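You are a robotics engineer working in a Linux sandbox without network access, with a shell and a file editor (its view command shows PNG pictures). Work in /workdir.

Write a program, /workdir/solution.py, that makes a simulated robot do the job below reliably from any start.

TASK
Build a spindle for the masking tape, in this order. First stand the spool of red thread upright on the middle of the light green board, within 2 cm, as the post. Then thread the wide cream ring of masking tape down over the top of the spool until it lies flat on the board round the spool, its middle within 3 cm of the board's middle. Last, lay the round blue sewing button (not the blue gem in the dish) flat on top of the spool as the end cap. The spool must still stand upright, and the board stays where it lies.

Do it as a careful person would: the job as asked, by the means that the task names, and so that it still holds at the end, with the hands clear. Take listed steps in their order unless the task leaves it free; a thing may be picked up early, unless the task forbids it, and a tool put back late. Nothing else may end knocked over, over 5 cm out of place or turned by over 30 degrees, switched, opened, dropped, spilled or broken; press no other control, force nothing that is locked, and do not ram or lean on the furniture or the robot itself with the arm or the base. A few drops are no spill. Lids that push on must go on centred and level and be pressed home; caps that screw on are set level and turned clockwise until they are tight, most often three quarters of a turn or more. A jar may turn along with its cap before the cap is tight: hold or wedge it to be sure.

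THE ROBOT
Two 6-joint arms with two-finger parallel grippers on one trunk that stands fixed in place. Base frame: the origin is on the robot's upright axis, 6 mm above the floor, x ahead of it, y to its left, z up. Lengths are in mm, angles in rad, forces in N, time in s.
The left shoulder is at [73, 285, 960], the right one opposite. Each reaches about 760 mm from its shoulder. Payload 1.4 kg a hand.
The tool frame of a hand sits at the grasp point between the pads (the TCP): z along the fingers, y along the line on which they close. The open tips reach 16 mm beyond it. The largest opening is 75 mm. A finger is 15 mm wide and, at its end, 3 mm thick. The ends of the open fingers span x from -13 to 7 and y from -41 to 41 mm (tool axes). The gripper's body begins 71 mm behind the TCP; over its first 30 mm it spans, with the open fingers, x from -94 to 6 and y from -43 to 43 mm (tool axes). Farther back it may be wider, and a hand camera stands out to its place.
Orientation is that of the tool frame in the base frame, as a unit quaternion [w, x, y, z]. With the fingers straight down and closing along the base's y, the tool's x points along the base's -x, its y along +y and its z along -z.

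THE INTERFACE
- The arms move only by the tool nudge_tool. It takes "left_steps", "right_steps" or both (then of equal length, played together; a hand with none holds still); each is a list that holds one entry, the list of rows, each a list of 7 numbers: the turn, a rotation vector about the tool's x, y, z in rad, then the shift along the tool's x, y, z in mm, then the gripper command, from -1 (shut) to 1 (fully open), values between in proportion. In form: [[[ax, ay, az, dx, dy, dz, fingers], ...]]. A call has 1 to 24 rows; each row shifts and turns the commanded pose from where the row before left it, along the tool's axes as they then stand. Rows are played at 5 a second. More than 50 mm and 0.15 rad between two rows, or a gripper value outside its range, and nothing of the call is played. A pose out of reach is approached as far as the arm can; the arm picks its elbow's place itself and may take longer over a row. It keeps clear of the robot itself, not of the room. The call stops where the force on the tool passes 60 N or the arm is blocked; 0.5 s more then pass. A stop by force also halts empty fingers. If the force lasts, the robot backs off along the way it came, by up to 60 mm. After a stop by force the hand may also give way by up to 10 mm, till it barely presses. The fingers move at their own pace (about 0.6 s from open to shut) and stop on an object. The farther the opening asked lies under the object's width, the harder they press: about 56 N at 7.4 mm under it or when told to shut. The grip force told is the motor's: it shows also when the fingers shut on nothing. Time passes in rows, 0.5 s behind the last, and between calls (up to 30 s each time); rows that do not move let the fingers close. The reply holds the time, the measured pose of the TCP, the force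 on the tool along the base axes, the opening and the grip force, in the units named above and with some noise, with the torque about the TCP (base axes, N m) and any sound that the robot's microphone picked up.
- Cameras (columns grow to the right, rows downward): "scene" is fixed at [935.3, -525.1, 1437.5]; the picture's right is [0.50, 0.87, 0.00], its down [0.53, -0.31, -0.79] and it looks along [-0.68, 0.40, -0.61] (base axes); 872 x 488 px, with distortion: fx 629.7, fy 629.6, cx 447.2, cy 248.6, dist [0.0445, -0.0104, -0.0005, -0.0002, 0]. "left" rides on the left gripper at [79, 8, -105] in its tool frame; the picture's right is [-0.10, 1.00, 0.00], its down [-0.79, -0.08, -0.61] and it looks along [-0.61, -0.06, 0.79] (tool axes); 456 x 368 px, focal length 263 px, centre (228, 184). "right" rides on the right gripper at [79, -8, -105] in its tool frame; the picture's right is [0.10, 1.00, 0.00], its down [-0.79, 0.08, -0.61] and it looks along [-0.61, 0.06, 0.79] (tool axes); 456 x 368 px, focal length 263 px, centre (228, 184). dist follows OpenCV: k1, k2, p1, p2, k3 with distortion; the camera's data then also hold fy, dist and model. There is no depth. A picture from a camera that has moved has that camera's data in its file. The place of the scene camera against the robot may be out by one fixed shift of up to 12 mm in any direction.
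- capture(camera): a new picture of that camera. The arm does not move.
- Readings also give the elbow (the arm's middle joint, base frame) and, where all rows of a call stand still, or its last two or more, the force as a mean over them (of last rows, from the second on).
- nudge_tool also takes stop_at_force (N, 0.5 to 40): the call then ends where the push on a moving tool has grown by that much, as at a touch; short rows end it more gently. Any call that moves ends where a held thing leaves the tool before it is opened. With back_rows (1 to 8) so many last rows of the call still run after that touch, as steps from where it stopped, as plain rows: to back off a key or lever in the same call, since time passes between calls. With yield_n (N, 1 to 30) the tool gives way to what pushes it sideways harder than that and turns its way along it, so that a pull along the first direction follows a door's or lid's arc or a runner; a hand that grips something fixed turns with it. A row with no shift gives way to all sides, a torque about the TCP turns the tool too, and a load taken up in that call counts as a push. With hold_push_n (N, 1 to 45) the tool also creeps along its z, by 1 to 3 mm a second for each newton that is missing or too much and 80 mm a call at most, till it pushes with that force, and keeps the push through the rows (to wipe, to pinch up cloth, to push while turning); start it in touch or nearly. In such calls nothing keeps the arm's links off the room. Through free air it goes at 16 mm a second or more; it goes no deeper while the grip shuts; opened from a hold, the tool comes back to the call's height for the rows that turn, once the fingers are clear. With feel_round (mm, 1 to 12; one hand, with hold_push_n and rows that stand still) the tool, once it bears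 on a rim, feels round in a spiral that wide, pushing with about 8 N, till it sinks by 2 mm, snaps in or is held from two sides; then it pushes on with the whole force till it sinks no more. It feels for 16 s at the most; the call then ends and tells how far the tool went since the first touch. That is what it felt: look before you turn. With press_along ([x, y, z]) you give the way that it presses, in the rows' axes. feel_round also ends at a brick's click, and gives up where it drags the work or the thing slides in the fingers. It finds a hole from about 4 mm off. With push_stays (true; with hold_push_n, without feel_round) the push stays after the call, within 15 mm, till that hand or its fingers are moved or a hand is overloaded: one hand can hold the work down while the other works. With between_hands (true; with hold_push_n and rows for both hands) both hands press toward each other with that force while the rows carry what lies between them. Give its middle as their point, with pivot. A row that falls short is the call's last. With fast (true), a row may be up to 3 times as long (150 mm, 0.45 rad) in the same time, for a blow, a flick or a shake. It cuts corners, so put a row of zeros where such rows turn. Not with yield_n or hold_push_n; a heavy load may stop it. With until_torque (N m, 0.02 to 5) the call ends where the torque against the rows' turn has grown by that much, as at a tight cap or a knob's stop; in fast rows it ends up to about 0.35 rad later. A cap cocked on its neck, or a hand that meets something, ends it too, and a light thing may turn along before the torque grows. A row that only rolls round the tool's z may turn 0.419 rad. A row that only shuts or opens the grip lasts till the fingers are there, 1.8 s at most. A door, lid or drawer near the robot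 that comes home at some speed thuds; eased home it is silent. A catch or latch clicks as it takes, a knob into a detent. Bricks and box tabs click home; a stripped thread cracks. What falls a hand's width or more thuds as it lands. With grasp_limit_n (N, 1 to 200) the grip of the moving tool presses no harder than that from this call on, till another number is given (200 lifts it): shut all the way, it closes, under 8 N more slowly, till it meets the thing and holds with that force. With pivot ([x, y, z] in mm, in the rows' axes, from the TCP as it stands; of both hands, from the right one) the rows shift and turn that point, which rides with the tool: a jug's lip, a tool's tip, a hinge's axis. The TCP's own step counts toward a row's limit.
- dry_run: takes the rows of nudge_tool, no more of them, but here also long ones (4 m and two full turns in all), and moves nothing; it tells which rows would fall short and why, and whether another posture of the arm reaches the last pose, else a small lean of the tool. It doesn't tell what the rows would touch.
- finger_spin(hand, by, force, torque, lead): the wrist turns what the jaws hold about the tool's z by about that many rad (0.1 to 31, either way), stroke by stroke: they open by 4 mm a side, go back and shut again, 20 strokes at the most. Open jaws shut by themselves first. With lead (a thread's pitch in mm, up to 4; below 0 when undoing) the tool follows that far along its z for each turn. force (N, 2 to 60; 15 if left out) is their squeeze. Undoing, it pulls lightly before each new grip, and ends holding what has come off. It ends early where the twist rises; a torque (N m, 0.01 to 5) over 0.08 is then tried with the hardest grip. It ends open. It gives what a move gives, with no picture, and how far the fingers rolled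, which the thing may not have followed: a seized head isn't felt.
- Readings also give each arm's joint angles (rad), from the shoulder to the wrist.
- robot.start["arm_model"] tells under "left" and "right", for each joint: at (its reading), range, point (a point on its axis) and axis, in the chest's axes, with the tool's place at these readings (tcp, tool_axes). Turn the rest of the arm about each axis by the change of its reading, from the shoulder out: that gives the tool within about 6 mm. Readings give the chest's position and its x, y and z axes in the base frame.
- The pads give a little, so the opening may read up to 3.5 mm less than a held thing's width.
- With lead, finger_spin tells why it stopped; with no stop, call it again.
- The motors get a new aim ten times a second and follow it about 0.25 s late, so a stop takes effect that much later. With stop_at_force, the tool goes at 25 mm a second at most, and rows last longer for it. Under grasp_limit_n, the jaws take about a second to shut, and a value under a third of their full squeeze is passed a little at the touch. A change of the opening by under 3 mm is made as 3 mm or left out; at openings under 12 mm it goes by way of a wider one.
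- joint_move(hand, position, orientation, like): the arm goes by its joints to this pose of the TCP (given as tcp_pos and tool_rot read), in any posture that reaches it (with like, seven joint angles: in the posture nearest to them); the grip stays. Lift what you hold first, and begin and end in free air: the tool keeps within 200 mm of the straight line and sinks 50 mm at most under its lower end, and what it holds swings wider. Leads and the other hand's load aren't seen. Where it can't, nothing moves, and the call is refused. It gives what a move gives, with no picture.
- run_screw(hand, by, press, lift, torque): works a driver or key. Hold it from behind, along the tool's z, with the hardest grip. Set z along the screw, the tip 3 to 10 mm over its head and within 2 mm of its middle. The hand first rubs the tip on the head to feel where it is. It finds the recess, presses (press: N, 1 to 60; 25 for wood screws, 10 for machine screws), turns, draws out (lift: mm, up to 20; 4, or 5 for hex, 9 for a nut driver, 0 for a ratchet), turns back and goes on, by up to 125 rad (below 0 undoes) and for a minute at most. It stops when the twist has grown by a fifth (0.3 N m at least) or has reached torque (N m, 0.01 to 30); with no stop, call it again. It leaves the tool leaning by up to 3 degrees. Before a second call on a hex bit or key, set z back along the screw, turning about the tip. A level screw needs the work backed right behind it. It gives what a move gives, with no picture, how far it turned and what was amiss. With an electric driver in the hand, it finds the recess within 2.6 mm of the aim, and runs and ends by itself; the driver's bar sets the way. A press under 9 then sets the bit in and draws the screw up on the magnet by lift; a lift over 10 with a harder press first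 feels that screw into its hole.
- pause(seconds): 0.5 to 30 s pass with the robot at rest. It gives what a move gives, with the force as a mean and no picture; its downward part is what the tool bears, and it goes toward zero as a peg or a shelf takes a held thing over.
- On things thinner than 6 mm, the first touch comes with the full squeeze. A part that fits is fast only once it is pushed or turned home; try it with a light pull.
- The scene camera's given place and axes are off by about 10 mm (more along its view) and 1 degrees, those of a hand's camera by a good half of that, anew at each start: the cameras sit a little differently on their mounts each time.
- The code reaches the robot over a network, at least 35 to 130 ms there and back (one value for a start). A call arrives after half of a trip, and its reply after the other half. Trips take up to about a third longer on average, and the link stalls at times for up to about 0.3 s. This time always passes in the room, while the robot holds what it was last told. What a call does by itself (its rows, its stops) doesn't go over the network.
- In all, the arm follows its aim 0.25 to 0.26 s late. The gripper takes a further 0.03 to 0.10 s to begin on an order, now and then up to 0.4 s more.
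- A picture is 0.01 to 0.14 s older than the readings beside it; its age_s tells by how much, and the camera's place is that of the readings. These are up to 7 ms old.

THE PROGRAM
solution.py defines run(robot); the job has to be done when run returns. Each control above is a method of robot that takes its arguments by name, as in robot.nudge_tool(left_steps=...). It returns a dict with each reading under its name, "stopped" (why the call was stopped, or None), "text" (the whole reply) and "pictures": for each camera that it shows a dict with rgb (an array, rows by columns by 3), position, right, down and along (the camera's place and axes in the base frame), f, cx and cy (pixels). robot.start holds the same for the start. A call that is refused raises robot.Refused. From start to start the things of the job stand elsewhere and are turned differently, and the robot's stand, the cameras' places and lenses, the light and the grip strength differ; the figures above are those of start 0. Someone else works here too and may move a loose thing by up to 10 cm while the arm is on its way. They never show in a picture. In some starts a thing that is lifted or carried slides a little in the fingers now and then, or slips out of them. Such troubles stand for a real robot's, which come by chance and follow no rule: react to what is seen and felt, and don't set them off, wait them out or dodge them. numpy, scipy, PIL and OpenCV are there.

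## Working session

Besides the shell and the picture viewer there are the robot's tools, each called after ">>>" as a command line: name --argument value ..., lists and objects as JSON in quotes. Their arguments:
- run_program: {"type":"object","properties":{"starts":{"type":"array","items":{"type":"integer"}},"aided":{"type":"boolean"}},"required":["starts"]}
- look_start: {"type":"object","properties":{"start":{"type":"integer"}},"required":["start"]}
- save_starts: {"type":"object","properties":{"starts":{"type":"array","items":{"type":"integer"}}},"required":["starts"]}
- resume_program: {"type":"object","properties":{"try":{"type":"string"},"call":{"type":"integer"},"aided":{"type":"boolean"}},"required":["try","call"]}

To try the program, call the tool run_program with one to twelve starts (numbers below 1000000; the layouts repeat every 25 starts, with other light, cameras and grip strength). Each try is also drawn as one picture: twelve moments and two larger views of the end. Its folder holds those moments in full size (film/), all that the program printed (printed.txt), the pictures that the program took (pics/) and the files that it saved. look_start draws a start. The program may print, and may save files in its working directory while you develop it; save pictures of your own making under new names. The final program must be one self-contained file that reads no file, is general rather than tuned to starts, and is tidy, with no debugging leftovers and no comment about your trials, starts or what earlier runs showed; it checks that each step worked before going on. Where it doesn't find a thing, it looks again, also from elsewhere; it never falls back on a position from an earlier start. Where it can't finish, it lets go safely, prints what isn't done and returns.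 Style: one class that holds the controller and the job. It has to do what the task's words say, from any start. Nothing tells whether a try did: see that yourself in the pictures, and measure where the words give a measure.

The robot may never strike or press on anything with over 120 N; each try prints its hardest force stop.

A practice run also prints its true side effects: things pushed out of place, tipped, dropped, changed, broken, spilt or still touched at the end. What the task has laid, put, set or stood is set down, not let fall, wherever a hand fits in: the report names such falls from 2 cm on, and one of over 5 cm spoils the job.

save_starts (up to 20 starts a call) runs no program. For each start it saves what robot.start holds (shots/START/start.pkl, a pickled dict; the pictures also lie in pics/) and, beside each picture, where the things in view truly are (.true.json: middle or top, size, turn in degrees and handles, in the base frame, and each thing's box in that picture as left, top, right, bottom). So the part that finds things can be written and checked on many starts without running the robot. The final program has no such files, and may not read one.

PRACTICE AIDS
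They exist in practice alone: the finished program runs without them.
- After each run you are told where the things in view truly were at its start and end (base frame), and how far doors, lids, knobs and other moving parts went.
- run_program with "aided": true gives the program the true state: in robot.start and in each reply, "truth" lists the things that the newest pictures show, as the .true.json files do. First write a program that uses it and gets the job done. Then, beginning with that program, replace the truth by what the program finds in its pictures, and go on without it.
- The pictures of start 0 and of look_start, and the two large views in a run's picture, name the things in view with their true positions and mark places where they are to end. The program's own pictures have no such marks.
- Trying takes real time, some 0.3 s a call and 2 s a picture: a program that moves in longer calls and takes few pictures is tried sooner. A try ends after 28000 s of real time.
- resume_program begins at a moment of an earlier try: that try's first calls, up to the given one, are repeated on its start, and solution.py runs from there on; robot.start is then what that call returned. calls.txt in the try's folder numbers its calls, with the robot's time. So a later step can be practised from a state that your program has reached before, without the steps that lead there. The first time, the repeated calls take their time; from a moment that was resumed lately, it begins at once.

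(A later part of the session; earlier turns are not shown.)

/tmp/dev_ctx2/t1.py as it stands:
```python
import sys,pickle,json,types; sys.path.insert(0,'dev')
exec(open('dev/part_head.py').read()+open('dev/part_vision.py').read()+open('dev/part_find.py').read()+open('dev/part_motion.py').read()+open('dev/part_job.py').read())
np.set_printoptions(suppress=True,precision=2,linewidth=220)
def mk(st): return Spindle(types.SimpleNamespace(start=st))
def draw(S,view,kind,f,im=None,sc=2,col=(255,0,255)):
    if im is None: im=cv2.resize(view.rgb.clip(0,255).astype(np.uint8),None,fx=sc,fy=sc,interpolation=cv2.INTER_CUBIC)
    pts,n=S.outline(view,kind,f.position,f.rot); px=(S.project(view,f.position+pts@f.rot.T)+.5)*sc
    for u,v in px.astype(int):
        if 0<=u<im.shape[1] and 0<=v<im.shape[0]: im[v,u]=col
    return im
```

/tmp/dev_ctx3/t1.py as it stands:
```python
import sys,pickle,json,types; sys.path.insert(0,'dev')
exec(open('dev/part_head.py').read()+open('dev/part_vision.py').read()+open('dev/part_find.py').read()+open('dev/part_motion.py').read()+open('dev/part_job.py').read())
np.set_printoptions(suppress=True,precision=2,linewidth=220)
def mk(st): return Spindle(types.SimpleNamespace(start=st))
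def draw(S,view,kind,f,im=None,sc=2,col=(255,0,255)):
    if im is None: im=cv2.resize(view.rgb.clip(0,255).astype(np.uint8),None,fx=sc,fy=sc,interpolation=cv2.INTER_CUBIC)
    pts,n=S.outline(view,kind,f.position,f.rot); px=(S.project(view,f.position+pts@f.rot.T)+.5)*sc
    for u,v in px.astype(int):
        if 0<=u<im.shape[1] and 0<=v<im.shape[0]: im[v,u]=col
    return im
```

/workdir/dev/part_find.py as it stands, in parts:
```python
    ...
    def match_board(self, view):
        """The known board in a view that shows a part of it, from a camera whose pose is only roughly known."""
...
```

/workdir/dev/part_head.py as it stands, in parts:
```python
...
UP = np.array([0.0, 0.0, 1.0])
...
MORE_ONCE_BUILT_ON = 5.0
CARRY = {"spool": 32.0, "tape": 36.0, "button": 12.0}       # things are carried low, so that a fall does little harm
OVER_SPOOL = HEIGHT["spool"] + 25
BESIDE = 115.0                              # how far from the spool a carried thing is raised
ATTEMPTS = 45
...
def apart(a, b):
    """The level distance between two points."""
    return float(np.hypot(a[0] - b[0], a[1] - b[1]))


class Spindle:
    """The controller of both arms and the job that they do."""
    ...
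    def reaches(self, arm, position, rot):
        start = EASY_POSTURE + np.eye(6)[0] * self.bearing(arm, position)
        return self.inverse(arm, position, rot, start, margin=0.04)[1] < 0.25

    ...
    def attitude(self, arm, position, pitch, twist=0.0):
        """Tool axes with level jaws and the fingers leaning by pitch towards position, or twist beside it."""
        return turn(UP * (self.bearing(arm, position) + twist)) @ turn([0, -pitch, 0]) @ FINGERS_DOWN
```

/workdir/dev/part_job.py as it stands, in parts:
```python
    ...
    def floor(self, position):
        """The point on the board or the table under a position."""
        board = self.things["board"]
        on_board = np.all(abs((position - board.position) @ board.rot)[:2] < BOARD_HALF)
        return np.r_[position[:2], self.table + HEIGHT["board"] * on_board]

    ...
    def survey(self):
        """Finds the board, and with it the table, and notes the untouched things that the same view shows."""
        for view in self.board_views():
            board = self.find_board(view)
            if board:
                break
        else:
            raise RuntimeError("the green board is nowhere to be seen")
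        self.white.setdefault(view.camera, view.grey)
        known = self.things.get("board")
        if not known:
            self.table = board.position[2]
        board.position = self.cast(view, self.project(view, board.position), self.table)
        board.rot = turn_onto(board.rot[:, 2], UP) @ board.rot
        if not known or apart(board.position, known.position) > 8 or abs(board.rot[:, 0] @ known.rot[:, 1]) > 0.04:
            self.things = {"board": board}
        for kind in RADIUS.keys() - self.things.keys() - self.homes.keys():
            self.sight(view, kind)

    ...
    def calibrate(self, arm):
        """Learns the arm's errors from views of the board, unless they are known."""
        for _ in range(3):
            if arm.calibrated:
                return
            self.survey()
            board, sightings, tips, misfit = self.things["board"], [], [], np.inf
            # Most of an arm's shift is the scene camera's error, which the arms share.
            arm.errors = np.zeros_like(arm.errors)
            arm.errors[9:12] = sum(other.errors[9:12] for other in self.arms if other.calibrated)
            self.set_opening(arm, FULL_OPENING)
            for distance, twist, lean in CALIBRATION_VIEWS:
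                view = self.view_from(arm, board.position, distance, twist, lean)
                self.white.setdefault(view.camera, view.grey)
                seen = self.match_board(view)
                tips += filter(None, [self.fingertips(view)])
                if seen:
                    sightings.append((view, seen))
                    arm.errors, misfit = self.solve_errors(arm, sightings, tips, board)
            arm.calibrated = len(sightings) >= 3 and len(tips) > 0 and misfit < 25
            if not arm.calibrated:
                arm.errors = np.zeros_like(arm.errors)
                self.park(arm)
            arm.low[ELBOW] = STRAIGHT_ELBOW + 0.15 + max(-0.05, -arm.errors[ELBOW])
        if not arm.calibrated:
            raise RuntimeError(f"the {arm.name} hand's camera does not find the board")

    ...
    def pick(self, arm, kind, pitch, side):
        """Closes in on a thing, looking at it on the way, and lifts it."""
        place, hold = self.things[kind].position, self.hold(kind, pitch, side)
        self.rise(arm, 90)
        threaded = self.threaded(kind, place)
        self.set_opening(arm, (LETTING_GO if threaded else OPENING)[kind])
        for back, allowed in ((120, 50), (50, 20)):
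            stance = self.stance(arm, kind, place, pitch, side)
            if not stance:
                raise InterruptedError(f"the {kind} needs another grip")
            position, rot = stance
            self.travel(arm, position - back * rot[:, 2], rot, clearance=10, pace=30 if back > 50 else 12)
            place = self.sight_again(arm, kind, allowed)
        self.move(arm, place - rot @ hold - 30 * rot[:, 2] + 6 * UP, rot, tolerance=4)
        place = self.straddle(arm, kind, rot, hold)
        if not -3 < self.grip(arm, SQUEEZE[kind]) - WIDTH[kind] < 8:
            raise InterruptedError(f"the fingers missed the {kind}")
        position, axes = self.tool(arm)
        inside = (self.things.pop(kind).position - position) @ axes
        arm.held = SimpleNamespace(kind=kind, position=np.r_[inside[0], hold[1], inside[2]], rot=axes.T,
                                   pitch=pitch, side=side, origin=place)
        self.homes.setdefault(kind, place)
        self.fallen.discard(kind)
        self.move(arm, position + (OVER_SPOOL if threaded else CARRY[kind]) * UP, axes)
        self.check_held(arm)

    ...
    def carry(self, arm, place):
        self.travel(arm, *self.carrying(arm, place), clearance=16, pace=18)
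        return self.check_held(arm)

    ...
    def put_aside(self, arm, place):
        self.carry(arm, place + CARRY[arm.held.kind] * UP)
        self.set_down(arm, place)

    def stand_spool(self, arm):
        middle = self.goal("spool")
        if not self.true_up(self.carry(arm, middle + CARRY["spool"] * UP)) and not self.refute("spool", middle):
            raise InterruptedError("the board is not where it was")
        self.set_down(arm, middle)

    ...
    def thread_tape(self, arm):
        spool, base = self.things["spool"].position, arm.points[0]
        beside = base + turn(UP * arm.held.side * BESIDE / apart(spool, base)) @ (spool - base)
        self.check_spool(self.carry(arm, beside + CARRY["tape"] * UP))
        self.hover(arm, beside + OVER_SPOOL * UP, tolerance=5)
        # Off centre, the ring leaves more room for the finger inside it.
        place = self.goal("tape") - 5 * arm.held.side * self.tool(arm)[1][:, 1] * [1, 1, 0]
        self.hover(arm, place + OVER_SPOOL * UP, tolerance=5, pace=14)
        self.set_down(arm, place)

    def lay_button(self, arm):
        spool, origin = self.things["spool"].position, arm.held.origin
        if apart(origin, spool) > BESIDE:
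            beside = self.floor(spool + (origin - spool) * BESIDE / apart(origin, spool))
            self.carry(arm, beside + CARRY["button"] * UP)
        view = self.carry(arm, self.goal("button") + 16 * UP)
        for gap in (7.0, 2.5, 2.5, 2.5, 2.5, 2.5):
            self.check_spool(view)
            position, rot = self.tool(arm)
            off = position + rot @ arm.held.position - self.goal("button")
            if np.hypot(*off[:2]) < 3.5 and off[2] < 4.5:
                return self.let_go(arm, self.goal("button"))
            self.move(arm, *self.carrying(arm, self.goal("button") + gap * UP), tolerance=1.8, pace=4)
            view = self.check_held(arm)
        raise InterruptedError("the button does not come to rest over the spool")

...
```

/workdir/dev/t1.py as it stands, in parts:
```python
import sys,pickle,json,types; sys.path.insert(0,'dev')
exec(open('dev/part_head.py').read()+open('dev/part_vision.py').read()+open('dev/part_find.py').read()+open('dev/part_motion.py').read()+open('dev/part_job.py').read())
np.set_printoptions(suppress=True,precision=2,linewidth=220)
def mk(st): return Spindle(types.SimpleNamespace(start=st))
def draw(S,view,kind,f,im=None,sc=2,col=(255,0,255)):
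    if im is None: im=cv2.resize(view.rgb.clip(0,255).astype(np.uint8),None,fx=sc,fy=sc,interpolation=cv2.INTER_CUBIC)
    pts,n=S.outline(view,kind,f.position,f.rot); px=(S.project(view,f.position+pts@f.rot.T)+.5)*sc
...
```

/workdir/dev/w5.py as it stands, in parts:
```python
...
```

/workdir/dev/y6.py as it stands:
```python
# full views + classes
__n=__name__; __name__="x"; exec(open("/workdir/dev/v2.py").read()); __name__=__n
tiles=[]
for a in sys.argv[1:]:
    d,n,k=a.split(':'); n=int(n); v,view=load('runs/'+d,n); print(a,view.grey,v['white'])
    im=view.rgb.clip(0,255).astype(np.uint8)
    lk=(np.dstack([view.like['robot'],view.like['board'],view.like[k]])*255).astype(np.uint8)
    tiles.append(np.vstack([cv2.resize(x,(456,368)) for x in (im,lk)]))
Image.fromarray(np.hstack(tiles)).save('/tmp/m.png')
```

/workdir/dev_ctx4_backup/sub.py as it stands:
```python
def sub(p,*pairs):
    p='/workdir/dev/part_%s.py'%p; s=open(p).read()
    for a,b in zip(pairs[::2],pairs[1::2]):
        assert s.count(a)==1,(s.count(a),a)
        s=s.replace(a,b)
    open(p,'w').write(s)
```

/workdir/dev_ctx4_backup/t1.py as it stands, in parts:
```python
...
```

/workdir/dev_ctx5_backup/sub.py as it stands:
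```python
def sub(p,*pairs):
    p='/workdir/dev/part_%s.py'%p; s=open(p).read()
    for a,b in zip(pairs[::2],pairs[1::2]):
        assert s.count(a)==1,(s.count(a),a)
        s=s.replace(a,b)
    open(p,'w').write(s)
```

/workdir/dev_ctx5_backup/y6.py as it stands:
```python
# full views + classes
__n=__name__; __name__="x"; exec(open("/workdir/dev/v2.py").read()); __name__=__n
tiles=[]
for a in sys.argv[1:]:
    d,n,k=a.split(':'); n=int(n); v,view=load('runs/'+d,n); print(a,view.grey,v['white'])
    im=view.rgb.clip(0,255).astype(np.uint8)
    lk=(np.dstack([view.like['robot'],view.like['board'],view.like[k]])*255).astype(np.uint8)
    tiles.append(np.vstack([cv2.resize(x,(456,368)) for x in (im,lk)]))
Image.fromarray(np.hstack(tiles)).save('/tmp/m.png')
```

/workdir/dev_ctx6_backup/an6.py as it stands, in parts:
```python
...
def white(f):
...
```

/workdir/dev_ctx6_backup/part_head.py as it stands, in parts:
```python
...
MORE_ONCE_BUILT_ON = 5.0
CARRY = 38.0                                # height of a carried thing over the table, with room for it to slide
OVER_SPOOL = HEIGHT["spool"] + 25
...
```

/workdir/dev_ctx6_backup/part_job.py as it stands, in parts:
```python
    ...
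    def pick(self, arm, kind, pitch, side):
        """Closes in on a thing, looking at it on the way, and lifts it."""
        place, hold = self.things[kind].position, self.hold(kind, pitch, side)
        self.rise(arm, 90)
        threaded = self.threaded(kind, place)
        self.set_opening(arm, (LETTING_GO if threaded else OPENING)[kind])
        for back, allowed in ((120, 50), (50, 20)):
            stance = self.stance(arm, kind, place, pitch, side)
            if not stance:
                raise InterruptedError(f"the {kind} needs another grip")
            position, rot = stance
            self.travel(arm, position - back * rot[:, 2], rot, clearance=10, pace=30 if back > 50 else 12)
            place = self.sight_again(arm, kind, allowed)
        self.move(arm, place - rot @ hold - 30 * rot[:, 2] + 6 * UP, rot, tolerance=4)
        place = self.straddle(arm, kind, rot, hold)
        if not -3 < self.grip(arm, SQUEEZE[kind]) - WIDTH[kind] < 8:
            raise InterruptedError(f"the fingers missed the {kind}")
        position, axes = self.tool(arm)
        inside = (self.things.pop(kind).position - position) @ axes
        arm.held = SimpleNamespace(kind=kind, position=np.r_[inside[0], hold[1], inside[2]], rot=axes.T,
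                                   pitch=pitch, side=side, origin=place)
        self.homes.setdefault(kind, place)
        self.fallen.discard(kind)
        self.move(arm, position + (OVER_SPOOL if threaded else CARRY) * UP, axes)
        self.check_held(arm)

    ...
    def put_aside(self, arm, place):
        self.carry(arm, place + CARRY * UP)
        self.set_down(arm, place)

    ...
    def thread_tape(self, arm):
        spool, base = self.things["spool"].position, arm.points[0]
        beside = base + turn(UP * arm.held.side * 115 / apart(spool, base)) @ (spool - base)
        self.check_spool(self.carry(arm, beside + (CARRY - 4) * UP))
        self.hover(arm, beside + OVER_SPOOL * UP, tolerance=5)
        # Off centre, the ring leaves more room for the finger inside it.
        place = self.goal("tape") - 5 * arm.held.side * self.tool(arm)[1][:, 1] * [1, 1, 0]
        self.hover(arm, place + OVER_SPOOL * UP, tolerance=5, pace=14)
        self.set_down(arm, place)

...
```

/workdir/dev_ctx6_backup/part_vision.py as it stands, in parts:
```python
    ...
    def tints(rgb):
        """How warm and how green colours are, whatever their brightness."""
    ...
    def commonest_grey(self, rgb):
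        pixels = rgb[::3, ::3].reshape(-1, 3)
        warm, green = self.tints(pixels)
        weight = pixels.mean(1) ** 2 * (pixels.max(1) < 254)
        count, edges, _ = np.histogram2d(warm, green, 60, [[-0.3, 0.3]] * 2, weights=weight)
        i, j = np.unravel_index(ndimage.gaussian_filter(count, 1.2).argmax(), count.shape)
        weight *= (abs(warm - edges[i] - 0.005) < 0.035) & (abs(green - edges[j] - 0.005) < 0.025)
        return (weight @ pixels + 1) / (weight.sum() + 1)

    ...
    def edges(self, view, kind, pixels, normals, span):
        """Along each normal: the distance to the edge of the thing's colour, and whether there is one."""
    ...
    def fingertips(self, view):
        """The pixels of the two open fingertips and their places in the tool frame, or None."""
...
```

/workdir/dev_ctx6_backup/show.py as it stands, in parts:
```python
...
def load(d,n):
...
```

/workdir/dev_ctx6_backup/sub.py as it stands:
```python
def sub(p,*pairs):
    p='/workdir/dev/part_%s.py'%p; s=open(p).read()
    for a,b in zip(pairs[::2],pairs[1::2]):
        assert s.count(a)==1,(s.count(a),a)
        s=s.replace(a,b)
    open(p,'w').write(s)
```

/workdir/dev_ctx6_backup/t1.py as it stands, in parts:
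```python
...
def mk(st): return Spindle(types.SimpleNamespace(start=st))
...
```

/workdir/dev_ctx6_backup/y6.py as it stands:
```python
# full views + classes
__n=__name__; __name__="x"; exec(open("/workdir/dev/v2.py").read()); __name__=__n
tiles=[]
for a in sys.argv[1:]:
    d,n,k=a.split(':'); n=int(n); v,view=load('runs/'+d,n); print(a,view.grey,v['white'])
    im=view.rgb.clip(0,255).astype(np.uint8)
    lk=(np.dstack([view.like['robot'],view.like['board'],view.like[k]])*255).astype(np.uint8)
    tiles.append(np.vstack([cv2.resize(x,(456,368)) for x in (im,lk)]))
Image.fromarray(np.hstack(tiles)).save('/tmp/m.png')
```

>>> run_program --starts '[4008,2010,3002,1033,4006,4000,4001,4002,4003,4005,4012,4013]' --aided true

```text
start 4008: the program ran to its end; ended at 160 s after 122 calls; force stops 0; side effects: none; picture: runs/031_start4008/film.png
truly, at the start (base frame, mm): thread spool middle [618.0, -230.0, 795.0], turned -49.0 degrees; small green backdrop board middle [514.0, -8.0, 776.0], turned 94.0 degrees; masking tape middle [542.0, -402.0, 786.0], turned 58.0 degrees; button middle [403.0, 117.0, 776.0], turned -114.0 degrees
truly, at the end (base frame, mm): thread spool middle [517.0, -7.0, 799.0], turned -23.0 degrees; small green backdrop board middle [514.0, -8.0, 776.0], turned 94.0 degrees; masking tape middle [517.0, 0.0, 790.0], turned 106.0 degrees; button middle [515.0, -5.0, 823.0], turned -94.0 degrees
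truly, parts that move: rubber roll turns from 0 (shut) to 360 (open) degrees: 0 at the start, 0 to 0 on the way, 0 at the end; kitchen scale tare button slides from 0 (shut) to 2 (open) mm: -0 at the start, -0 to -0 on the way, -0 at the end
Trying again: the tape is not where it was
Trying again: the button slipped out of the fingers
The spindle is built.
calls 122 real 143

start 2010: the program ran to its end; ended at 158 s after 123 calls; force stops 0; side effects: none; picture: runs/031_start2010/film.png
truly, at the start (base frame, mm): thread spool middle [520.0, -152.0, 793.0], turned -61.0 degrees; small green backdrop board middle [460.0, 37.0, 773.0], turned -92.0 degrees; masking tape middle [481.0, -266.0, 784.0], turned 103.0 degrees; button middle [466.0, 239.0, 773.0], turned 18.0 degrees; spoon middle [625.0, 31.0, 780.0], turned -84.0 degrees
truly, at the end (base frame, mm): thread spool middle [461.0, 38.0, 797.0], turned -38.0 degrees; small green backdrop board middle [460.0, 37.0, 773.0], turned -92.0 degrees; masking tape middle [460.0, 45.0, 788.0], turned 150.0 degrees; button middle [461.0, 38.0, 820.0], turned -8.0 degrees; soaking bowl middle [696.0, 198.0, 801.0], turned -92.0 degrees
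truly, parts that move: kitchen scale tare button slides from 0 (shut) to 2 (open) mm: -0 at the start, -0 to -0 on the way, -0 at the end
Trying again: the tape is not where it was
The spindle is built.
calls 123 real 146

start 3002: the program ran to its end; ended at 162 s after 127 calls; force stops 0; side effects: none; picture: runs/031_start3002/film.png
truly, at the start (base frame, mm): thread spool middle [616.0, -294.0, 798.0], turned -37.0 degrees; small green backdrop board middle [474.0, -9.0, 779.0], turned 82.0 degrees; masking tape middle [445.0, -300.0, 789.0], turned 155.0 degrees; button middle [445.0, 248.0, 778.0], turned 151.0 degrees; spoon middle [618.0, -87.0, 785.0], turned -87.0 degrees
truly, at the end (base frame, mm): thread spool middle [476.0, -9.0, 802.0], turned -4.0 degrees; small green backdrop board middle [474.0, -9.0, 779.0], turned 82.0 degrees; masking tape middle [473.0, -2.0, 793.0], turned -170.0 degrees; button middle [476.0, -11.0, 825.0], turned 121.0 degrees; spoon middle [618.0, -87.0, 785.0], turned -87.0 degrees
truly, parts that move: rubber roll turns from 0 (shut) to 360 (open) degrees: 0 at the start, 0 to 0 on the way, 0 at the end; kitchen scale tare button slides from 0 (shut) to 2 (open) mm: -0 at the start, -0 to -0 on the way, -0 at the end
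The spindle is built.
calls 127 real 154

start 1033: the program ran to its end; ended at 431 s after 315 calls; force stops 0; side effects: button tipped; picture: runs/031_start1033/film.png
truly, at the start (base frame, mm): thread spool middle [618.0, -230.0, 795.0], turned -49.0 degrees; small green backdrop board middle [514.0, -8.0, 776.0], turned 94.0 degrees; masking tape middle [542.0, -402.0, 786.0], turned 58.0 degrees; button middle [403.0, 117.0, 776.0], turned -114.0 degrees
truly, at the end (base frame, mm): thread spool middle [517.0, -6.0, 799.0], turned -25.0 degrees; small green backdrop board middle [515.0, -7.0, 776.0], turned 94.0 degrees; masking tape middle [519.0, 2.0, 790.0], turned 113.0 degrees; button middle [518.0, -6.0, 823.0], turned -15.0 degrees
truly, parts that move: rubber roll turns from 0 (shut) to 360 (open) degrees: 0 at the start, 0 to 0 on the way, 0 at the end; kitchen scale tare button slides from 0 (shut) to 2 (open) mm: -0 at the start, -0 to -0 on the way, -0 at the end
Trying again: the button slipped out of the fingers
Trying again: the tape is not where it was
The spindle is built.
calls 315 real 383

start 4006: the program ran to its end; ended at 184 s after 141 calls; force stops 0; side effects: none; picture: runs/031_start4006/film.png
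truly, at the start (base frame, mm): thread spool middle [722.0, -231.0, 804.0], turned 46.0 degrees; small green backdrop board middle [597.0, 115.0, 785.0], turned -105.0 degrees; masking tape middle [601.0, -281.0, 795.0], turned -166.0 degrees; button middle [618.0, 353.0, 785.0], turned -150.0 degrees
truly, at the end (base frame, mm): thread spool middle [592.0, 112.0, 808.0], turned 98.0 degrees; small green backdrop board middle [597.0, 115.0, 785.0], turned -105.0 degrees; masking tape middle [598.0, 123.0, 799.0], turned -124.0 degrees; button middle [594.0, 110.0, 832.0], turned -174.0 degrees
truly, parts that move: rubber roll turns from 0 (shut) to 360 (open) degrees: 0 at the start, 0 to 0 on the way, 0 at the end; kitchen scale tare button slides from 0 (shut) to 2 (open) mm: -0 at the start, -0 to -0 on the way, -0 at the end
The spindle is built.
calls 141 real 170

start 4000: the program ran to its end; ended at 148 s after 108 calls; force stops 0; side effects: none; picture: runs/031_start4000/film.png
truly, at the start (base frame, mm): thread spool middle [489.0, -284.0, 795.0], turned -103.0 degrees; small green backdrop board middle [415.0, -32.0, 776.0], turned 91.0 degrees; masking tape middle [388.0, -383.0, 786.0], turned -162.0 degrees; button middle [399.0, 258.0, 776.0], turned -50.0 degrees; spoon middle [635.0, -27.0, 783.0], turned -86.0 degrees
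truly, at the end (base frame, mm): thread spool middle [415.0, -33.0, 799.0], turned -69.0 degrees; small green backdrop board middle [415.0, -32.0, 776.0], turned 91.0 degrees; masking tape middle [411.0, -26.0, 790.0], turned -110.0 degrees; button middle [399.0, 258.0, 776.0], turned -50.0 degrees; water bead pouch middle [708.0, -320.0, 780.0]
truly, parts that move: kitchen scale tare button slides from 0 (shut) to 2 (open) mm: -0 at the start, -0 to -0 on the way, -0 at the end
Not placed: button (the left hand's camera does not find the board).
calls 108 real 130

start 4001: the program ran to its end; ended at 176 s after 141 calls; force stops 0; side effects: none; picture: runs/031_start4001/film.png
truly, at the start (base frame, mm): thread spool middle [601.0, -379.0, 798.0], turned -166.0 degrees; small green backdrop board middle [491.0, -23.0, 779.0], turned -93.0 degrees; masking tape middle [435.0, -271.0, 789.0], turned -38.0 degrees; button middle [531.0, 270.0, 778.0], turned -13.0 degrees
truly, at the end (base frame, mm): thread spool middle [492.0, -20.0, 802.0], turned -125.0 degrees; small green backdrop board middle [491.0, -23.0, 779.0], turned -93.0 degrees; masking tape middle [490.0, -16.0, 793.0], turned -8.0 degrees; button middle [493.0, -18.0, 825.0], turned -42.0 degrees
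truly, parts that move: kitchen scale tare button slides from 0 (shut) to 2 (open) mm: -0 at the start, -0 to -0 on the way, -0 at the end; rubber roll turns from 0 (shut) to 360 (open) degrees: 0 at the start, 0 to 0 on the way, 0 at the end
Trying again: the button is not where it was
The spindle is built.
calls 141 real 165

start 4002: the program ran to its end; ended at 156 s after 120 calls; force stops 0; side effects: none; picture: runs/031_start4002/film.png
truly, at the start (base frame, mm): thread spool middle [616.0, -294.0, 798.0], turned -37.0 degrees; small green backdrop board middle [474.0, -9.0, 779.0], turned 82.0 degrees; masking tape middle [445.0, -300.0, 789.0], turned 155.0 degrees; button middle [445.0, 248.0, 778.0], turned 151.0 degrees; spoon middle [618.0, -87.0, 785.0], turned -87.0 degrees
truly, at the end (base frame, mm): thread spool middle [476.0, -9.0, 802.0], turned -3.0 degrees; small green backdrop board middle [474.0, -9.0, 779.0], turned 82.0 degrees; masking tape middle [475.0, -4.0, 793.0], turned -167.0 degrees; button middle [478.0, -10.0, 825.0], turned 133.0 degrees; spoon middle [618.0, -87.0, 785.0], turned -87.0 degrees
truly, parts that move: kitchen scale tare button slides from 0 (shut) to 2 (open) mm: -0 at the start, -0 to -0 on the way, -0 at the end; rubber roll turns from 0 (shut) to 360 (open) degrees: 0 at the start, 0 to 0 on the way, 0 at the end
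Trying again: the button is not where it was
The spindle is built.
calls 120 real 147

start 4003: the program ran to its end; ended at 171 s after 131 calls; force stops 0; side effects: none; picture: runs/031_start4003/film.png
truly, at the start (base frame, mm): thread spool middle [669.0, -220.0, 804.0], turned 30.0 degrees; small green backdrop board middle [582.0, 36.0, 784.0], turned -121.0 degrees; masking tape middle [551.0, -293.0, 795.0], turned 41.0 degrees; button middle [517.0, 297.0, 784.0], turned 70.0 degrees
truly, at the end (base frame, mm): thread spool middle [583.0, 35.0, 808.0], turned 55.0 degrees; small green backdrop board middle [582.0, 36.0, 784.0], turned -121.0 degrees; masking tape middle [587.0, 44.0, 799.0], turned 71.0 degrees; button middle [583.0, 34.0, 831.0], turned 42.0 degrees
truly, parts that move: rubber roll turns from 0 (shut) to 360 (open) degrees: 0 at the start, 0 to 0 on the way, 0 at the end; kitchen scale tare button slides from 0 (shut) to 2 (open) mm: -0 at the start, -0 to -0 on the way, -0 at the end
The spindle is built.
calls 131 real 163

start 4005: the program ran to its end; ended at 183 s after 140 calls; force stops 0; side effects: none; picture: runs/031_start4005/film.png
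truly, at the start (base frame, mm): thread spool middle [606.0, -303.0, 801.0], turned 48.0 degrees; small green backdrop board middle [442.0, -9.0, 782.0], turned 105.0 degrees; masking tape middle [442.0, -426.0, 792.0], turned 150.0 degrees; button middle [337.0, 279.0, 782.0], turned -80.0 degrees; spoon middle [662.0, -19.0, 789.0], turned -80.0 degrees
truly, at the end (base frame, mm): thread spool middle [442.0, -8.0, 805.0], turned 84.0 degrees; small green backdrop board middle [442.0, -9.0, 782.0], turned 105.0 degrees; masking tape middle [440.0, 0.0, 796.0], turned -145.0 degrees; button middle [443.0, -11.0, 829.0], turned -115.0 degrees
truly, parts that move: rubber roll turns from 0 (shut) to 360 (open) degrees: 0 at the start, 0 to 0 on the way, 0 at the end; kitchen scale tare button slides from 0 (shut) to 2 (open) mm: -0 at the start, -0 to -0 on the way, -0 at the end
Trying again: the tape is not where it was
The spindle is built.
calls 140 real 167

start 4012: the program ran to its end; ended at 156 s after 124 calls; force stops 0; side effects: none; picture: runs/031_start4012/film.png
truly, at the start (base frame, mm): thread spool middle [640.0, -211.0, 811.0], turned 103.0 degrees; small green backdrop board middle [460.0, -8.0, 792.0], turned -102.0 degrees; masking tape middle [519.0, -430.0, 802.0], turned -89.0 degrees; button middle [490.0, 278.0, 792.0], turned 118.0 degrees
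truly, at the end (base frame, mm): thread spool middle [466.0, -2.0, 815.0], turned 131.0 degrees; small green backdrop board middle [460.0, -8.0, 792.0], turned -102.0 degrees; masking tape middle [462.0, 1.0, 806.0], turned -35.0 degrees; button middle [466.0, -3.0, 839.0], turned 84.0 degrees
truly, parts that move: rubber roll turns from 0 (shut) to 360 (open) degrees: 0 at the start, 0 to 0 on the way, 0 at the end; kitchen scale tare button slides from 0 (shut) to 2 (open) mm: -0 at the start, -0 to -0 on the way, -0 at the end
The spindle is built.
calls 124 real 146

start 4013: the program ran to its end; ended at 235 s after 171 calls; force stops 0; side effects: none; picture: runs/031_start4013/film.png
truly, at the start (base frame, mm): thread spool middle [571.0, -194.0, 800.0], turned -131.0 degrees; small green backdrop board middle [431.0, 89.0, 780.0], turned 105.0 degrees; masking tape middle [425.0, -274.0, 791.0], turned -123.0 degrees; button middle [353.0, 316.0, 780.0], turned 46.0 degrees; spoon middle [616.0, 52.0, 787.0], turned -80.0 degrees
truly, at the end (base frame, mm): thread spool middle [433.0, 89.0, 804.0], turned -97.0 degrees; small green backdrop board middle [431.0, 89.0, 780.0], turned 105.0 degrees; masking tape middle [434.0, 98.0, 795.0], turned -60.0 degrees; button middle [433.0, 89.0, 827.0], turned 11.0 degrees; soaking bowl middle [675.0, 224.0, 808.0], turned -88.0 degrees
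truly, parts that move: rubber roll turns from 0 (shut) to 360 (open) degrees: 0 at the start, 0 to 0 on the way, 0 at the end; kitchen scale tare button slides from 0 (shut) to 2 (open) mm: -0 at the start, -0 to -0 on the way, -0 at the end
Trying again: the tape is not where it was
Trying again: the tape slipped out of the fingers
Trying again: the tape slipped out of the fingers
The spindle is built.
calls 171 real 212
```

```bash
cd /workdir && python3 dev/w5.py 031; grep -a -A75 'calibrate(left)' runs/031_start4000/trace.txt | grep -a 'fit board\|solve_errors\|survey' | cut -c1-170 | head -32; echo; grep -a -B22 -A14 'slipped' runs/031_start1033/trace.txt | cut -c1-190; grep -a -B12 -A1 'slipped' runs/031_start4008/trace.txt | cut -c1-190
```

```text
031_start1033 button #112 ['lay_button'] travel [448.6 67.8 793.3] t0 -> [527.6 14.8 783.3] t180
031_start4008 button #116 ['lay_button'] travel [433.8 75.9 793.8] t1 -> [507.8 -6.1 825.8] t0
031_start4013 tape #57 ['thread_tape'] travel [461.8 -310.0 798.3] t4 -> [481.8 -252.0 771.3] t0
031_start4013 tape #82 ['pick'] move [481.8 -252.0 771.3] t0 -> [477.8 -255.0 771.3] t0
    #68 t93 survey()
      #69 fit board -> <[427.9 -34.2 792.6] tilt 0.4 s0.92/0.82> 
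    #73 fit board -> None 
    #75 fit board -> None 
    #77 fit board -> None 
    #79 fit board -> None 
    #81 fit board -> None 
    #82 t114 survey()
      #83 fit board -> <[428.0 -34.3 792.8] tilt 0.4 s0.93/0.92> 
    #86 fit board -> None 
    #88 fit board -> None 
    #90 fit board -> None 
    #92 fit board -> None 
    #94 fit board -> None 
    #95 t131 survey()
      #96 fit board -> <[427.8 -34.1 792.4] tilt 0.4 s0.94/0.93> 
    #99 fit board -> None 
    #101 fit board -> None 
    #103 fit board -> None 
    #105 fit board -> None 
    #107 fit board -> None 

    #93 move(right, [403.2 103.8 802.5], R(p22.0), tolerance=2.00) -> None calls 3 err [-0.037 0.590 0.576]
      #94 move(right, [403.2 104.4 796.5], R(p22.2), pace=4) -> None calls 1 err [0.156 2.120 2.263]
    #98 lower(right, 797.54, patience=5) -> None calls 5 at [404.1 105.6 799.6] F [-3.8, -4.3, -0.6] lag [0.000 -0.002 0.010 -0.015 0.000 -0.000]
    #99 look -> view99 spool[524.6 -17.2 782.5] t0 tape[523.6 -13.2 782.5] t0 button[408.6 104.8 779.3] t0
    #99 sight(view99, button, [405.2 104.8 782.5], 140, touched=True) -> <[401.8 105.6 782.4] tilt 0.0 s0.94/0.75> 
      #100 settle(right, [400.7 104.9 804.4], R(p22.0), 2.00) -> None calls 0 err [0.537 -0.203 0.190]
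    #100 move(right, [400.7 104.9 804.4], R(p22.0), tolerance=2.00) -> None calls 1 err [0.537 -0.203 0.190]
      #101 move(right, [401.3 104.7 798.4], R(p22.0), pace=4) -> None calls 1 err [1.867 1.540 2.968]
    #105 lower(right, 799.43, patience=5) -> None calls 5 at [402.4 105.2 797.7] F [-1.9, -2.8, 0.3] lag [0.001 -0.002 0.003 -0.005 0.000 0.002]
    #106 look -> view106 spool[524.6 -17.2 782.5] t0 tape[523.6 -13.2 782.5] t0 button[408.6 104.8 779.3] t0
    #106 sight(view106, button, [401.8 105.6 780.6], 140, touched=True) -> <[403.8 106.4 780.6] tilt 0.0 s0.88/0.68> 
    #107 grip(right, 18.00) -> 20.70 
    #108 move(right, [403.4 106.7 810.0], R(p22.7)) -> None calls 1 err [-1.2 -1.7 -4.2]
      #109 look -> view109 spool[524.6 -17.2 782.5] t0 tape[523.6 -13.2 782.5] t0 button[408.6 103.8 786.3] t0
      #109 fit button -> <[403.4 105.4 788.7] tilt 2.9 s0.98/0.71> 
    #109 check_held(right) -> view109 tool [5.3 0.2 16.3] world <[403.4 105.4 788.7] tilt 2.9> w 20.7
  #109 t143 lay_button(right)
    #110 travel(right, [443.7 64.3 812.1], R(p22.0), clearance=16, pace=18) -> None calls 1 err [1.196 1.906 -0.218]
      #111 look -> view111 spool[524.6 -17.2 782.5] t0 tape[523.6 -13.2 782.5] t0 button[448.6 67.8 793.3] t0
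      #111 fit button -> <[446.2 67.3 794.6] tilt 1.7 s1.00/0.87> 
    #111 check_held(right) -> view111 tool [5.0 -0.1 16.6] world <[446.2 67.3 794.6] tilt 1.7> w 20.7
      !! 112 stopped in row 10 (right hand): the held thing left the tool; the commanded pose is now the measured one ["right joints allow a turn about the tool's z of: [2.094, -1.92]", 'sto
      XX #112 travel InterruptedError('the button slipped out of the fingers')
#112 t150 take_stock()
  #112 t150 free_hands()
    #114 move(right, [520.2 -17.2 889.0], R(p22.5), pace=15) -> None calls 1 err [0.185 -0.014 -1.898]
  #114 t153 inspect(right, (spool, tape, button))
    #115 travel(right, [480.8 -34.0 902.6], R(p17.7), pace=40) -> None calls 1 err [-2.0 -3.3 0.6]
    #116 look -> view116 spool[524.6 -17.2 782.5] t0 tape[523.6 -13.2 782.5] t0 button[527.6 14.8 783.3] t180
      #116 fit board -> <[519.2 -19.4 779.5] tilt 0.2 s0.91/0.45> 
    #116 true_up(view116) -> True 
    #116 sight(view116, spool, [519.6 -20.2 783.0]) -> <[525.3 -16.4 783.2] tilt 0.0 s0.85/0.85> 
    #116 sight(view116, tape, [525.3 -16.4 783.2]) -> <[522.7 -12.4 784.0] tilt 0.0 s0.97/0.93> 
    #116 sight(view116, button, [525.3 -16.4 826.2]) -> None 
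    #116 sight(view116, button, [519.6 -20.2 783.0], within=130) -> <[528.0 15.8 782.8] tilt 0.0 s0.97/0.70> 
  #116 t154 survey()
    #117 look -> view117 spool[524.6 -17.2 782.5] t0 tape[523.6 -13.2 782.5] t0 button[527.6 14.8 783.3] t180
    #110 sight(view110, button, [391.3 119.7 781.7], 140, touched=True) -> <[391.6 120.5 781.7] tilt 0.0 s0.98/0.81> 
    #111 grip(right, 18.00) -> 20.70 
    #112 move(right, [390.3 120.1 810.3], R(p22.2)) -> None calls 1 err [-1.6 -2.1 -4.7]
      #113 look -> view113 spool[509.8 -8.1 782.0] t0 tape[509.8 -1.1 782.0] t0 button[393.8 113.9 785.8] t1
      #113 fit button -> <[389.7 118.2 788.8] tilt 2.6 s0.96/0.77> 
    #113 check_held(right) -> view113 tool [5.3 -0.0 16.1] world <[389.7 118.2 788.8] tilt 2.6> w 20.7
  #113 t145 lay_button(right)
    #114 travel(right, [431.2 76.2 811.3], R(p22.0), clearance=16, pace=18) -> None calls 1 err [-0.811 -0.226 2.205]
      #115 look -> view115 spool[509.8 -8.1 782.0] t0 tape[509.8 -1.1 782.0] t0 button[433.8 75.9 793.8] t1
      #115 fit button -> <[431.6 77.1 796.3] tilt 0.6 s1.00/0.94> 
    #115 check_held(right) -> view115 tool [5.0 -0.1 16.6] world <[431.6 77.1 796.3] tilt 0.6> w 20.7
      !! 116 stopped in row 10 (right hand): the held thing left the tool; the commanded pose is now the measured one ["right joints allow a turn about the tool's z of: [2.094, -1.92]", 'sto
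      XX #116 travel InterruptedError('the button slipped out of the fingers')
#116 t152 take_stock()
```

```bash
cd /workdir && python3 - <<'EOF'
exec(open('dev/sub.py').read())
sub('head',
 'CARRY = {"spool": 32.0, "tape": 36.0, "button": 12.0}       # things are carried low, so that a fall does little harm','CARRY = 38.0                                # height of a carried thing over the table, with room for it to slide')
sub('job','(OVER_SPOOL if threaded else CARRY[kind])','(OVER_SPOOL if threaded else CARRY)',
'self.carry(arm, place + CARRY[arm.held.kind] * UP)','self.carry(arm, place + CARRY * UP)',
'middle + CARRY["spool"] * UP','middle + (CARRY - 4) * UP',
'beside + CARRY["tape"] * UP','beside + (CARRY - 4) * UP',
'''    def lay_button(self, arm):
        spool, origin = self.things["spool"].position, arm.held.origin
        if apart(origin, spool) > BESIDE:
            beside = self.floor(spool + (origin - spool) * BESIDE / apart(origin, spool))
            self.carry(arm, beside + CARRY["button"] * UP)
''','''    def lay_button(self, arm):
''')
sub('head','# how far from the spool a carried thing is raised','# how far from the spool the ring is raised')
EOF
python3 dev/y6.py 031_start4000:73:button 031_start4000:77:tape 031_start4000:81:spool 031_start4000:6:spool
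```

```text
031_start4000:73:button [164.35 225.98 171.7 ] {'scene': array([203.57, 219.58, 223.97], dtype=float32), 'right': array([206.55, 211.78, 215.98], dtype=float32)}
031_start4000:77:tape [213.66 212.66 230.28] {'scene': array([203.57, 219.58, 223.97], dtype=float32), 'right': array([206.55, 211.78, 215.98], dtype=float32), 'left': array([164.35, 225.98, 171.7 ], dtype=float32)}
031_start4000:81:spool [210.88 211.2  228.63] {'scene': array([203.57, 219.58, 223.97], dtype=float32), 'right': array([206.55, 211.78, 215.98], dtype=float32), 'left': array([164.35, 225.98, 171.7 ], dtype=float32)}
031_start4000:6:spool [206.55 211.78 215.98] {'scene': array([203.57, 219.58, 223.97], dtype=float32)}
```

View /tmp/m.png

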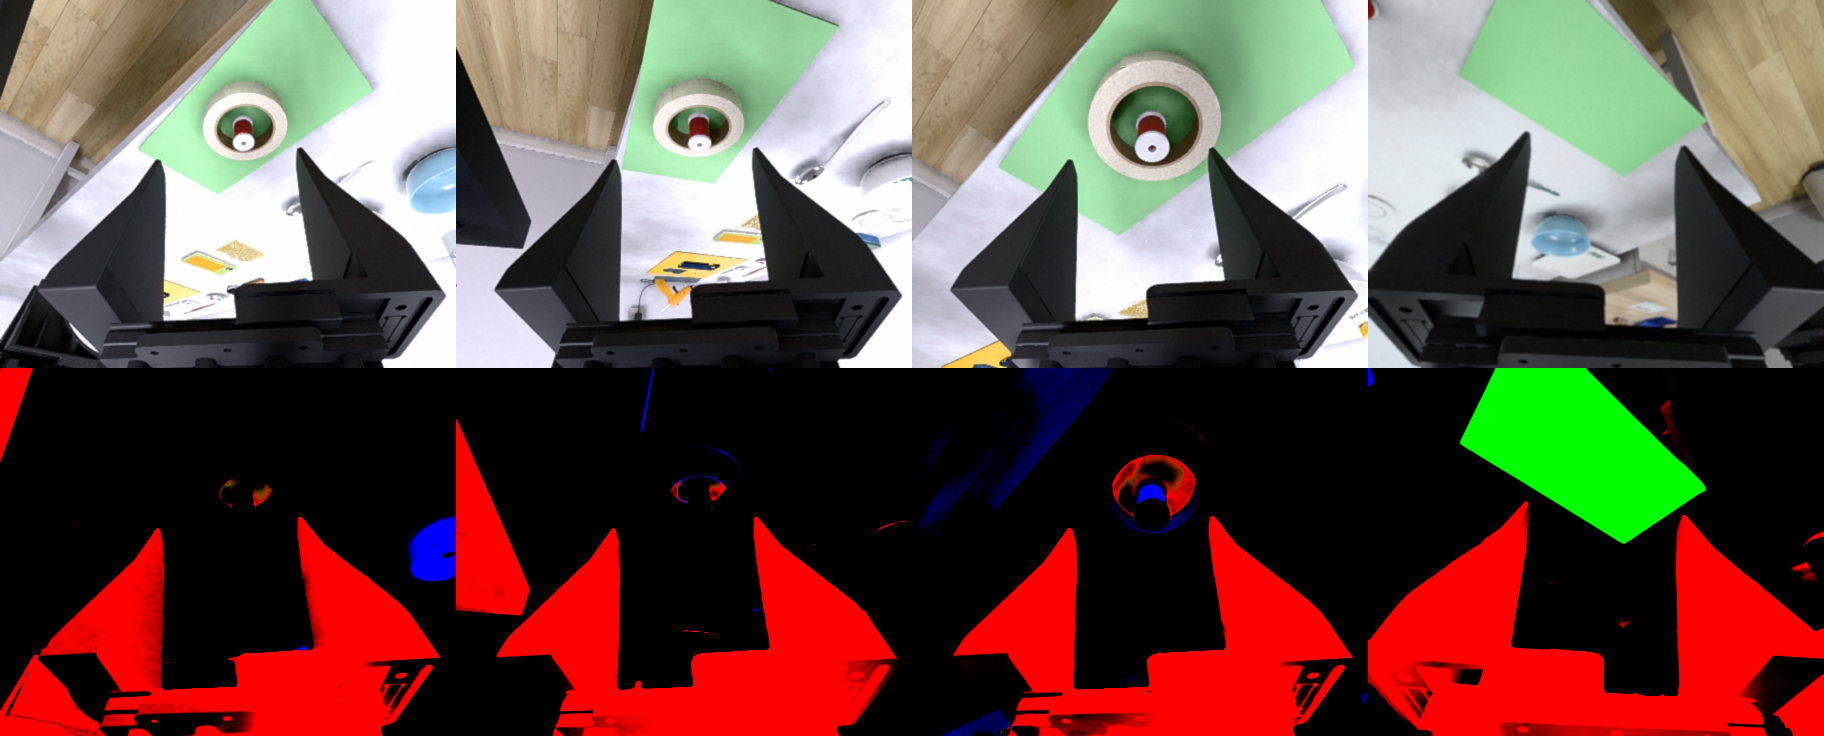

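```bash
cd /workdir && cat > dev/w6.py <<'EOF'
exec(open('/workdir/dev/t1.py').read())
import glob
W=[]
for f in sorted(glob.glob('runs/0[123]*/views.pkl')):
    try: V=pickle.load(open(f,'rb'))
    except Exception: continue
    if V:
        for k,w in V[-1]['white'].items(): W.append((f[5:-10],k,*Spindle.tints(w),w))
T=np.array([w[2:4] for w in W]); print(len(T),np.percentile(T,[0,1,5,50,95,99,100],axis=0).T)
for w in W:
    if abs(w[3])>.075 or abs(w[2])>.2: print(w)
EOF
python3 dev/w6.py
```

```text
453 [[-0.22 -0.15 -0.11 -0.01  0.1   0.19  0.21]
 [-0.11 -0.08 -0.07 -0.01  0.06  0.07  0.3 ]]
('010_start8', 'right', np.float32(-0.21892786), np.float32(0.062595844), array([175.59, 208.56, 218.57], dtype=float32))
('013_start32', 'right', np.float32(-0.07483053), np.float32(-0.07790804), array([198.14, 190.28, 213.54], dtype=float32))
('014_start28', 'left', np.float32(-0.026340961), np.float32(-0.08134079), array([211.07, 197.16, 216.7 ], dtype=float32))
('014_start32', 'right', np.float32(-0.07501316), np.float32(-0.07780695), array([197.27, 189.48, 212.64], dtype=float32))
('016_start51', 'scene', np.float32(0.03715706), np.float32(-0.083440304), array([158.77, 143.37, 152.98], dtype=float32))
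('016_start51', 'left', np.float32(0.20899248), np.float32(-0.026669502), array([175.25, 153.71, 142.2 ], dtype=float32))
('016_start61', 'right', np.float32(-0.004506588), np.float32(-0.07553959), array([185.31, 172.21, 186.14], dtype=float32))
('017_start54', 'scene', np.float32(0.20631409), np.float32(-0.038300514), array([200.84, 174.35, 163.4 ], dtype=float32))
('017_start61', 'right', np.float32(-0.00437212), np.float32(-0.07542944), array([191.24, 177.73, 192.08], dtype=float32))
('018_start111', 'scene', np.float32(0.11108017), np.float32(-0.10552168), array([194.67, 165.71, 174.21], dtype=float32))
('018_start83', 'right', np.float32(-0.09112215), np.float32(-0.078487396), array([195.38, 189.05, 214.02], dtype=float32))
('019_start110', 'left', np.float32(0.06963158), np.float32(-0.0961709), array([176.58, 154.9 , 164.7 ], dtype=float32))
('026_start1007', 'scene', np.float32(-0.010133743), np.float32(-0.0776062), array([198.12, 184.25, 200.13], dtype=float32))
('026_start1007', 'right', np.float32(-0.12554932), np.float32(-0.08731413), array([193.8 , 189.1 , 219.72], dtype=float32))
('026_start500034', 'scene', np.float32(0.023845196), np.float32(-0.075782776), array([222.71, 204.01, 217.46], dtype=float32))
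('027_start2009', 'left', np.float32(0.04330015), np.float32(-0.07969046), array([232.29, 209.9 , 222.45], dtype=float32))
('028_start2001', 'left', np.float32(0.086437225), np.float32(-0.0755043), array([219.82, 195.21, 201.62], dtype=float32))
('029_start3012', 'right', np.float32(-0.10643339), np.float32(-0.080361366), array([196.3 , 191.04, 218.34], dtype=float32))
('030_start1007', 'scene', np.float32(-0.010133743), np.float32(-0.0776062), array([198.12, 184.25, 200.13], dtype=float32))
('030_start1007', 'right', np.float32(-0.12519932), np.float32(-0.08721304), array([193.78, 189.07, 219.63], dtype=float32))
('030_start4009', 'left', np.float32(-0.052141666), np.float32(-0.08016157), array([200.28, 189.73, 211.  ], dtype=float32))
('030_start500034', 'scene', np.float32(0.023845673), np.float32(-0.0757823), array([222.71, 204.01, 217.46], dtype=float32))
('031_start4000', 'left', np.float32(-0.043768883), np.float32(0.29657364), array([164.35, 225.98, 171.7 ], dtype=float32))
```

```bash
cd /workdir && python3 - <<'EOF'
exec(open('dev/sub.py').read())
sub('vision','''        count, edges, _ = np.histogram2d(warm, green, 60, [[-0.3, 0.3]] * 2, weights=weight)
''','''        count, warms, greens = np.histogram2d(warm, green, (60, 30), [[-0.3, 0.3], [-0.15, 0.15]], weights=weight)
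''','(abs(warm - edges[i] - 0.005) < 0.035) & (abs(green - edges[j] - 0.005) < 0.025)','(abs(warm - warms[i] - 0.005) < 0.035) & (abs(green - greens[j] - 0.005) < 0.025)')
sub('job','''                self.white.setdefault(view.camera, view.grey)
                seen = self.match_board(view)
                tips += filter(None, [self.fingertips(view)])
                if seen:
''','''                seen = self.match_board(view)
                tips += filter(None, [self.fingertips(view)])
                if seen:
                    self.white.setdefault(view.camera, view.grey)
''')
EOF
python3 - <<'EOF'
exec(open('/workdir/dev/t1.py').read())
S=mk(pickle.load(open('shots/0/start.pkl','rb')))
for a in S.arms:
    print(a.name,'low',a.low,'high',a.high,'zero',a.zero); print((a.points-a.tcp)@a.frame); print(a.axes@a.frame)
a=S.arms[1]
for reach in (350,400,450,500,550,600):
    p=np.array([73+reach,285,795.])
    s=''
    for tw in (0,30,60,75,90,105,120,135,150,180):
        ok=[]
        for pitch in range(-60,61,5):
            rot=S.attitude(a,p,np.radians(pitch),np.radians(tw))
            if S.reaches(a,p-rot@[5,0,17],rot): ok.append(pitch)
        s+=' tw%d:%s'%(tw,(min(ok),max(ok)) if ok else '-')
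    print(reach,s)
EOF
```

```text
right low [-2.54 -1.5   0.39 -1.5   0.07 -2.02] high [2.98 2.02 3.01 1.5  3.07 2.02] zero [-0.86  0.05  1.8   1.28  1.58 -0.86]
[[ 141.8   220.53   51.73]
 [ 128.95  204.84   10.97]
 [ 120.83  190.59 -252.51]
 [ -43.39   -0.57 -240.31]
 [ -69.71  -29.96 -166.25]
 [ -44.      0.03 -131.01]]
[[ 0.   -0.01 -1.  ]
 [-0.76  0.65 -0.01]
 [-0.76  0.65 -0.01]
 [-0.76  0.65 -0.01]
 [ 0.65  0.76  0.  ]
 [-0.   -0.    1.  ]]
left low [-2.54 -1.5   0.39 -1.5   0.07 -2.02] high [2.98 2.02 3.01 1.5  3.07 2.02] zero [0.86 0.48 1.25 1.41 1.56 0.86]
[[ 213.21  300.92   52.61]
 [ 200.14  285.33   11.88]
 [ 120.32  190.4  -221.18]
 [ -43.68   -0.29 -240.28]
 [ -69.8   -29.95 -166.24]
 [ -44.      0.05 -130.97]]
[[ 0.    0.01  1.  ]
 [-0.76  0.65 -0.01]
 [-0.76  0.65 -0.01]
 [-0.76  0.65 -0.01]
 [-0.65 -0.76 -0.  ]
 [-0.   -0.   -1.  ]]
350  tw0:(-20, 60) tw30:(-20, 60) tw60:(-35, 60) tw75:(-50, 60) tw90:(-60, 45) tw105:(-60, 25) tw120:(-60, 0) tw135:- tw150:- tw180:-
400  tw0:(-10, 60) tw30:(-15, 60) tw60:(-25, 60) tw75:(-40, 60) tw90:(-60, 50) tw105:(-60, 25) tw120:(-60, 0) tw135:- tw150:- tw180:-
450  tw0:(0, 60) tw30:(0, 60) tw60:(-10, 60) tw75:(-25, 60) tw90:(-50, 50) tw105:(-60, 30) tw120:(-60, -5) tw135:- tw150:- tw180:-
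500  tw0:(10, 60) tw30:(10, 60) tw60:(10, 60) tw75:(5, 60) tw90:(-15, 30) tw105:(-60, 15) tw120:(-60, -5) tw135:- tw150:- tw180:-
550  tw0:(20, 60) tw30:(25, 60) tw60:(30, 60) tw75:- tw90:- tw105:- tw120:(-60, -10) tw135:- tw150:- tw180:-
600  tw0:(35, 60) tw30:(35, 60) tw60:(60, 60) tw75:- tw90:- tw105:- tw120:(-55, -45) tw135:- tw150:- tw180:-
```

```bash
cd /workdir && ls runs/031_start1033/film | head -20 && python3 -c "
from PIL import Image
import glob
F=sorted(glob.glob('runs/031_start1033/film/*.png')); print(Image.open(F[0]).size)
F=sorted(glob.glob('runs/031_start1033/pics/*scene.png')); print(F)
"
```

```text
00_0s.png
01_11s.png
02_36s.png
03_71s.png
04_96s.png
05_122s.png
06_152s.png
07_184s.png
08_232s.png
09_305s.png
10_361s.png
11_431s.png
(640, 400)
['runs/031_start1033/pics/000_scene.png', 'runs/031_start1033/pics/001_scene.png', 'runs/031_start1033/pics/002_scene.png', 'runs/031_start1033/pics/141_scene.png', 'runs/031_start1033/pics/197_scene.png', 'runs/031_start1033/pics/285_scene.png']
```

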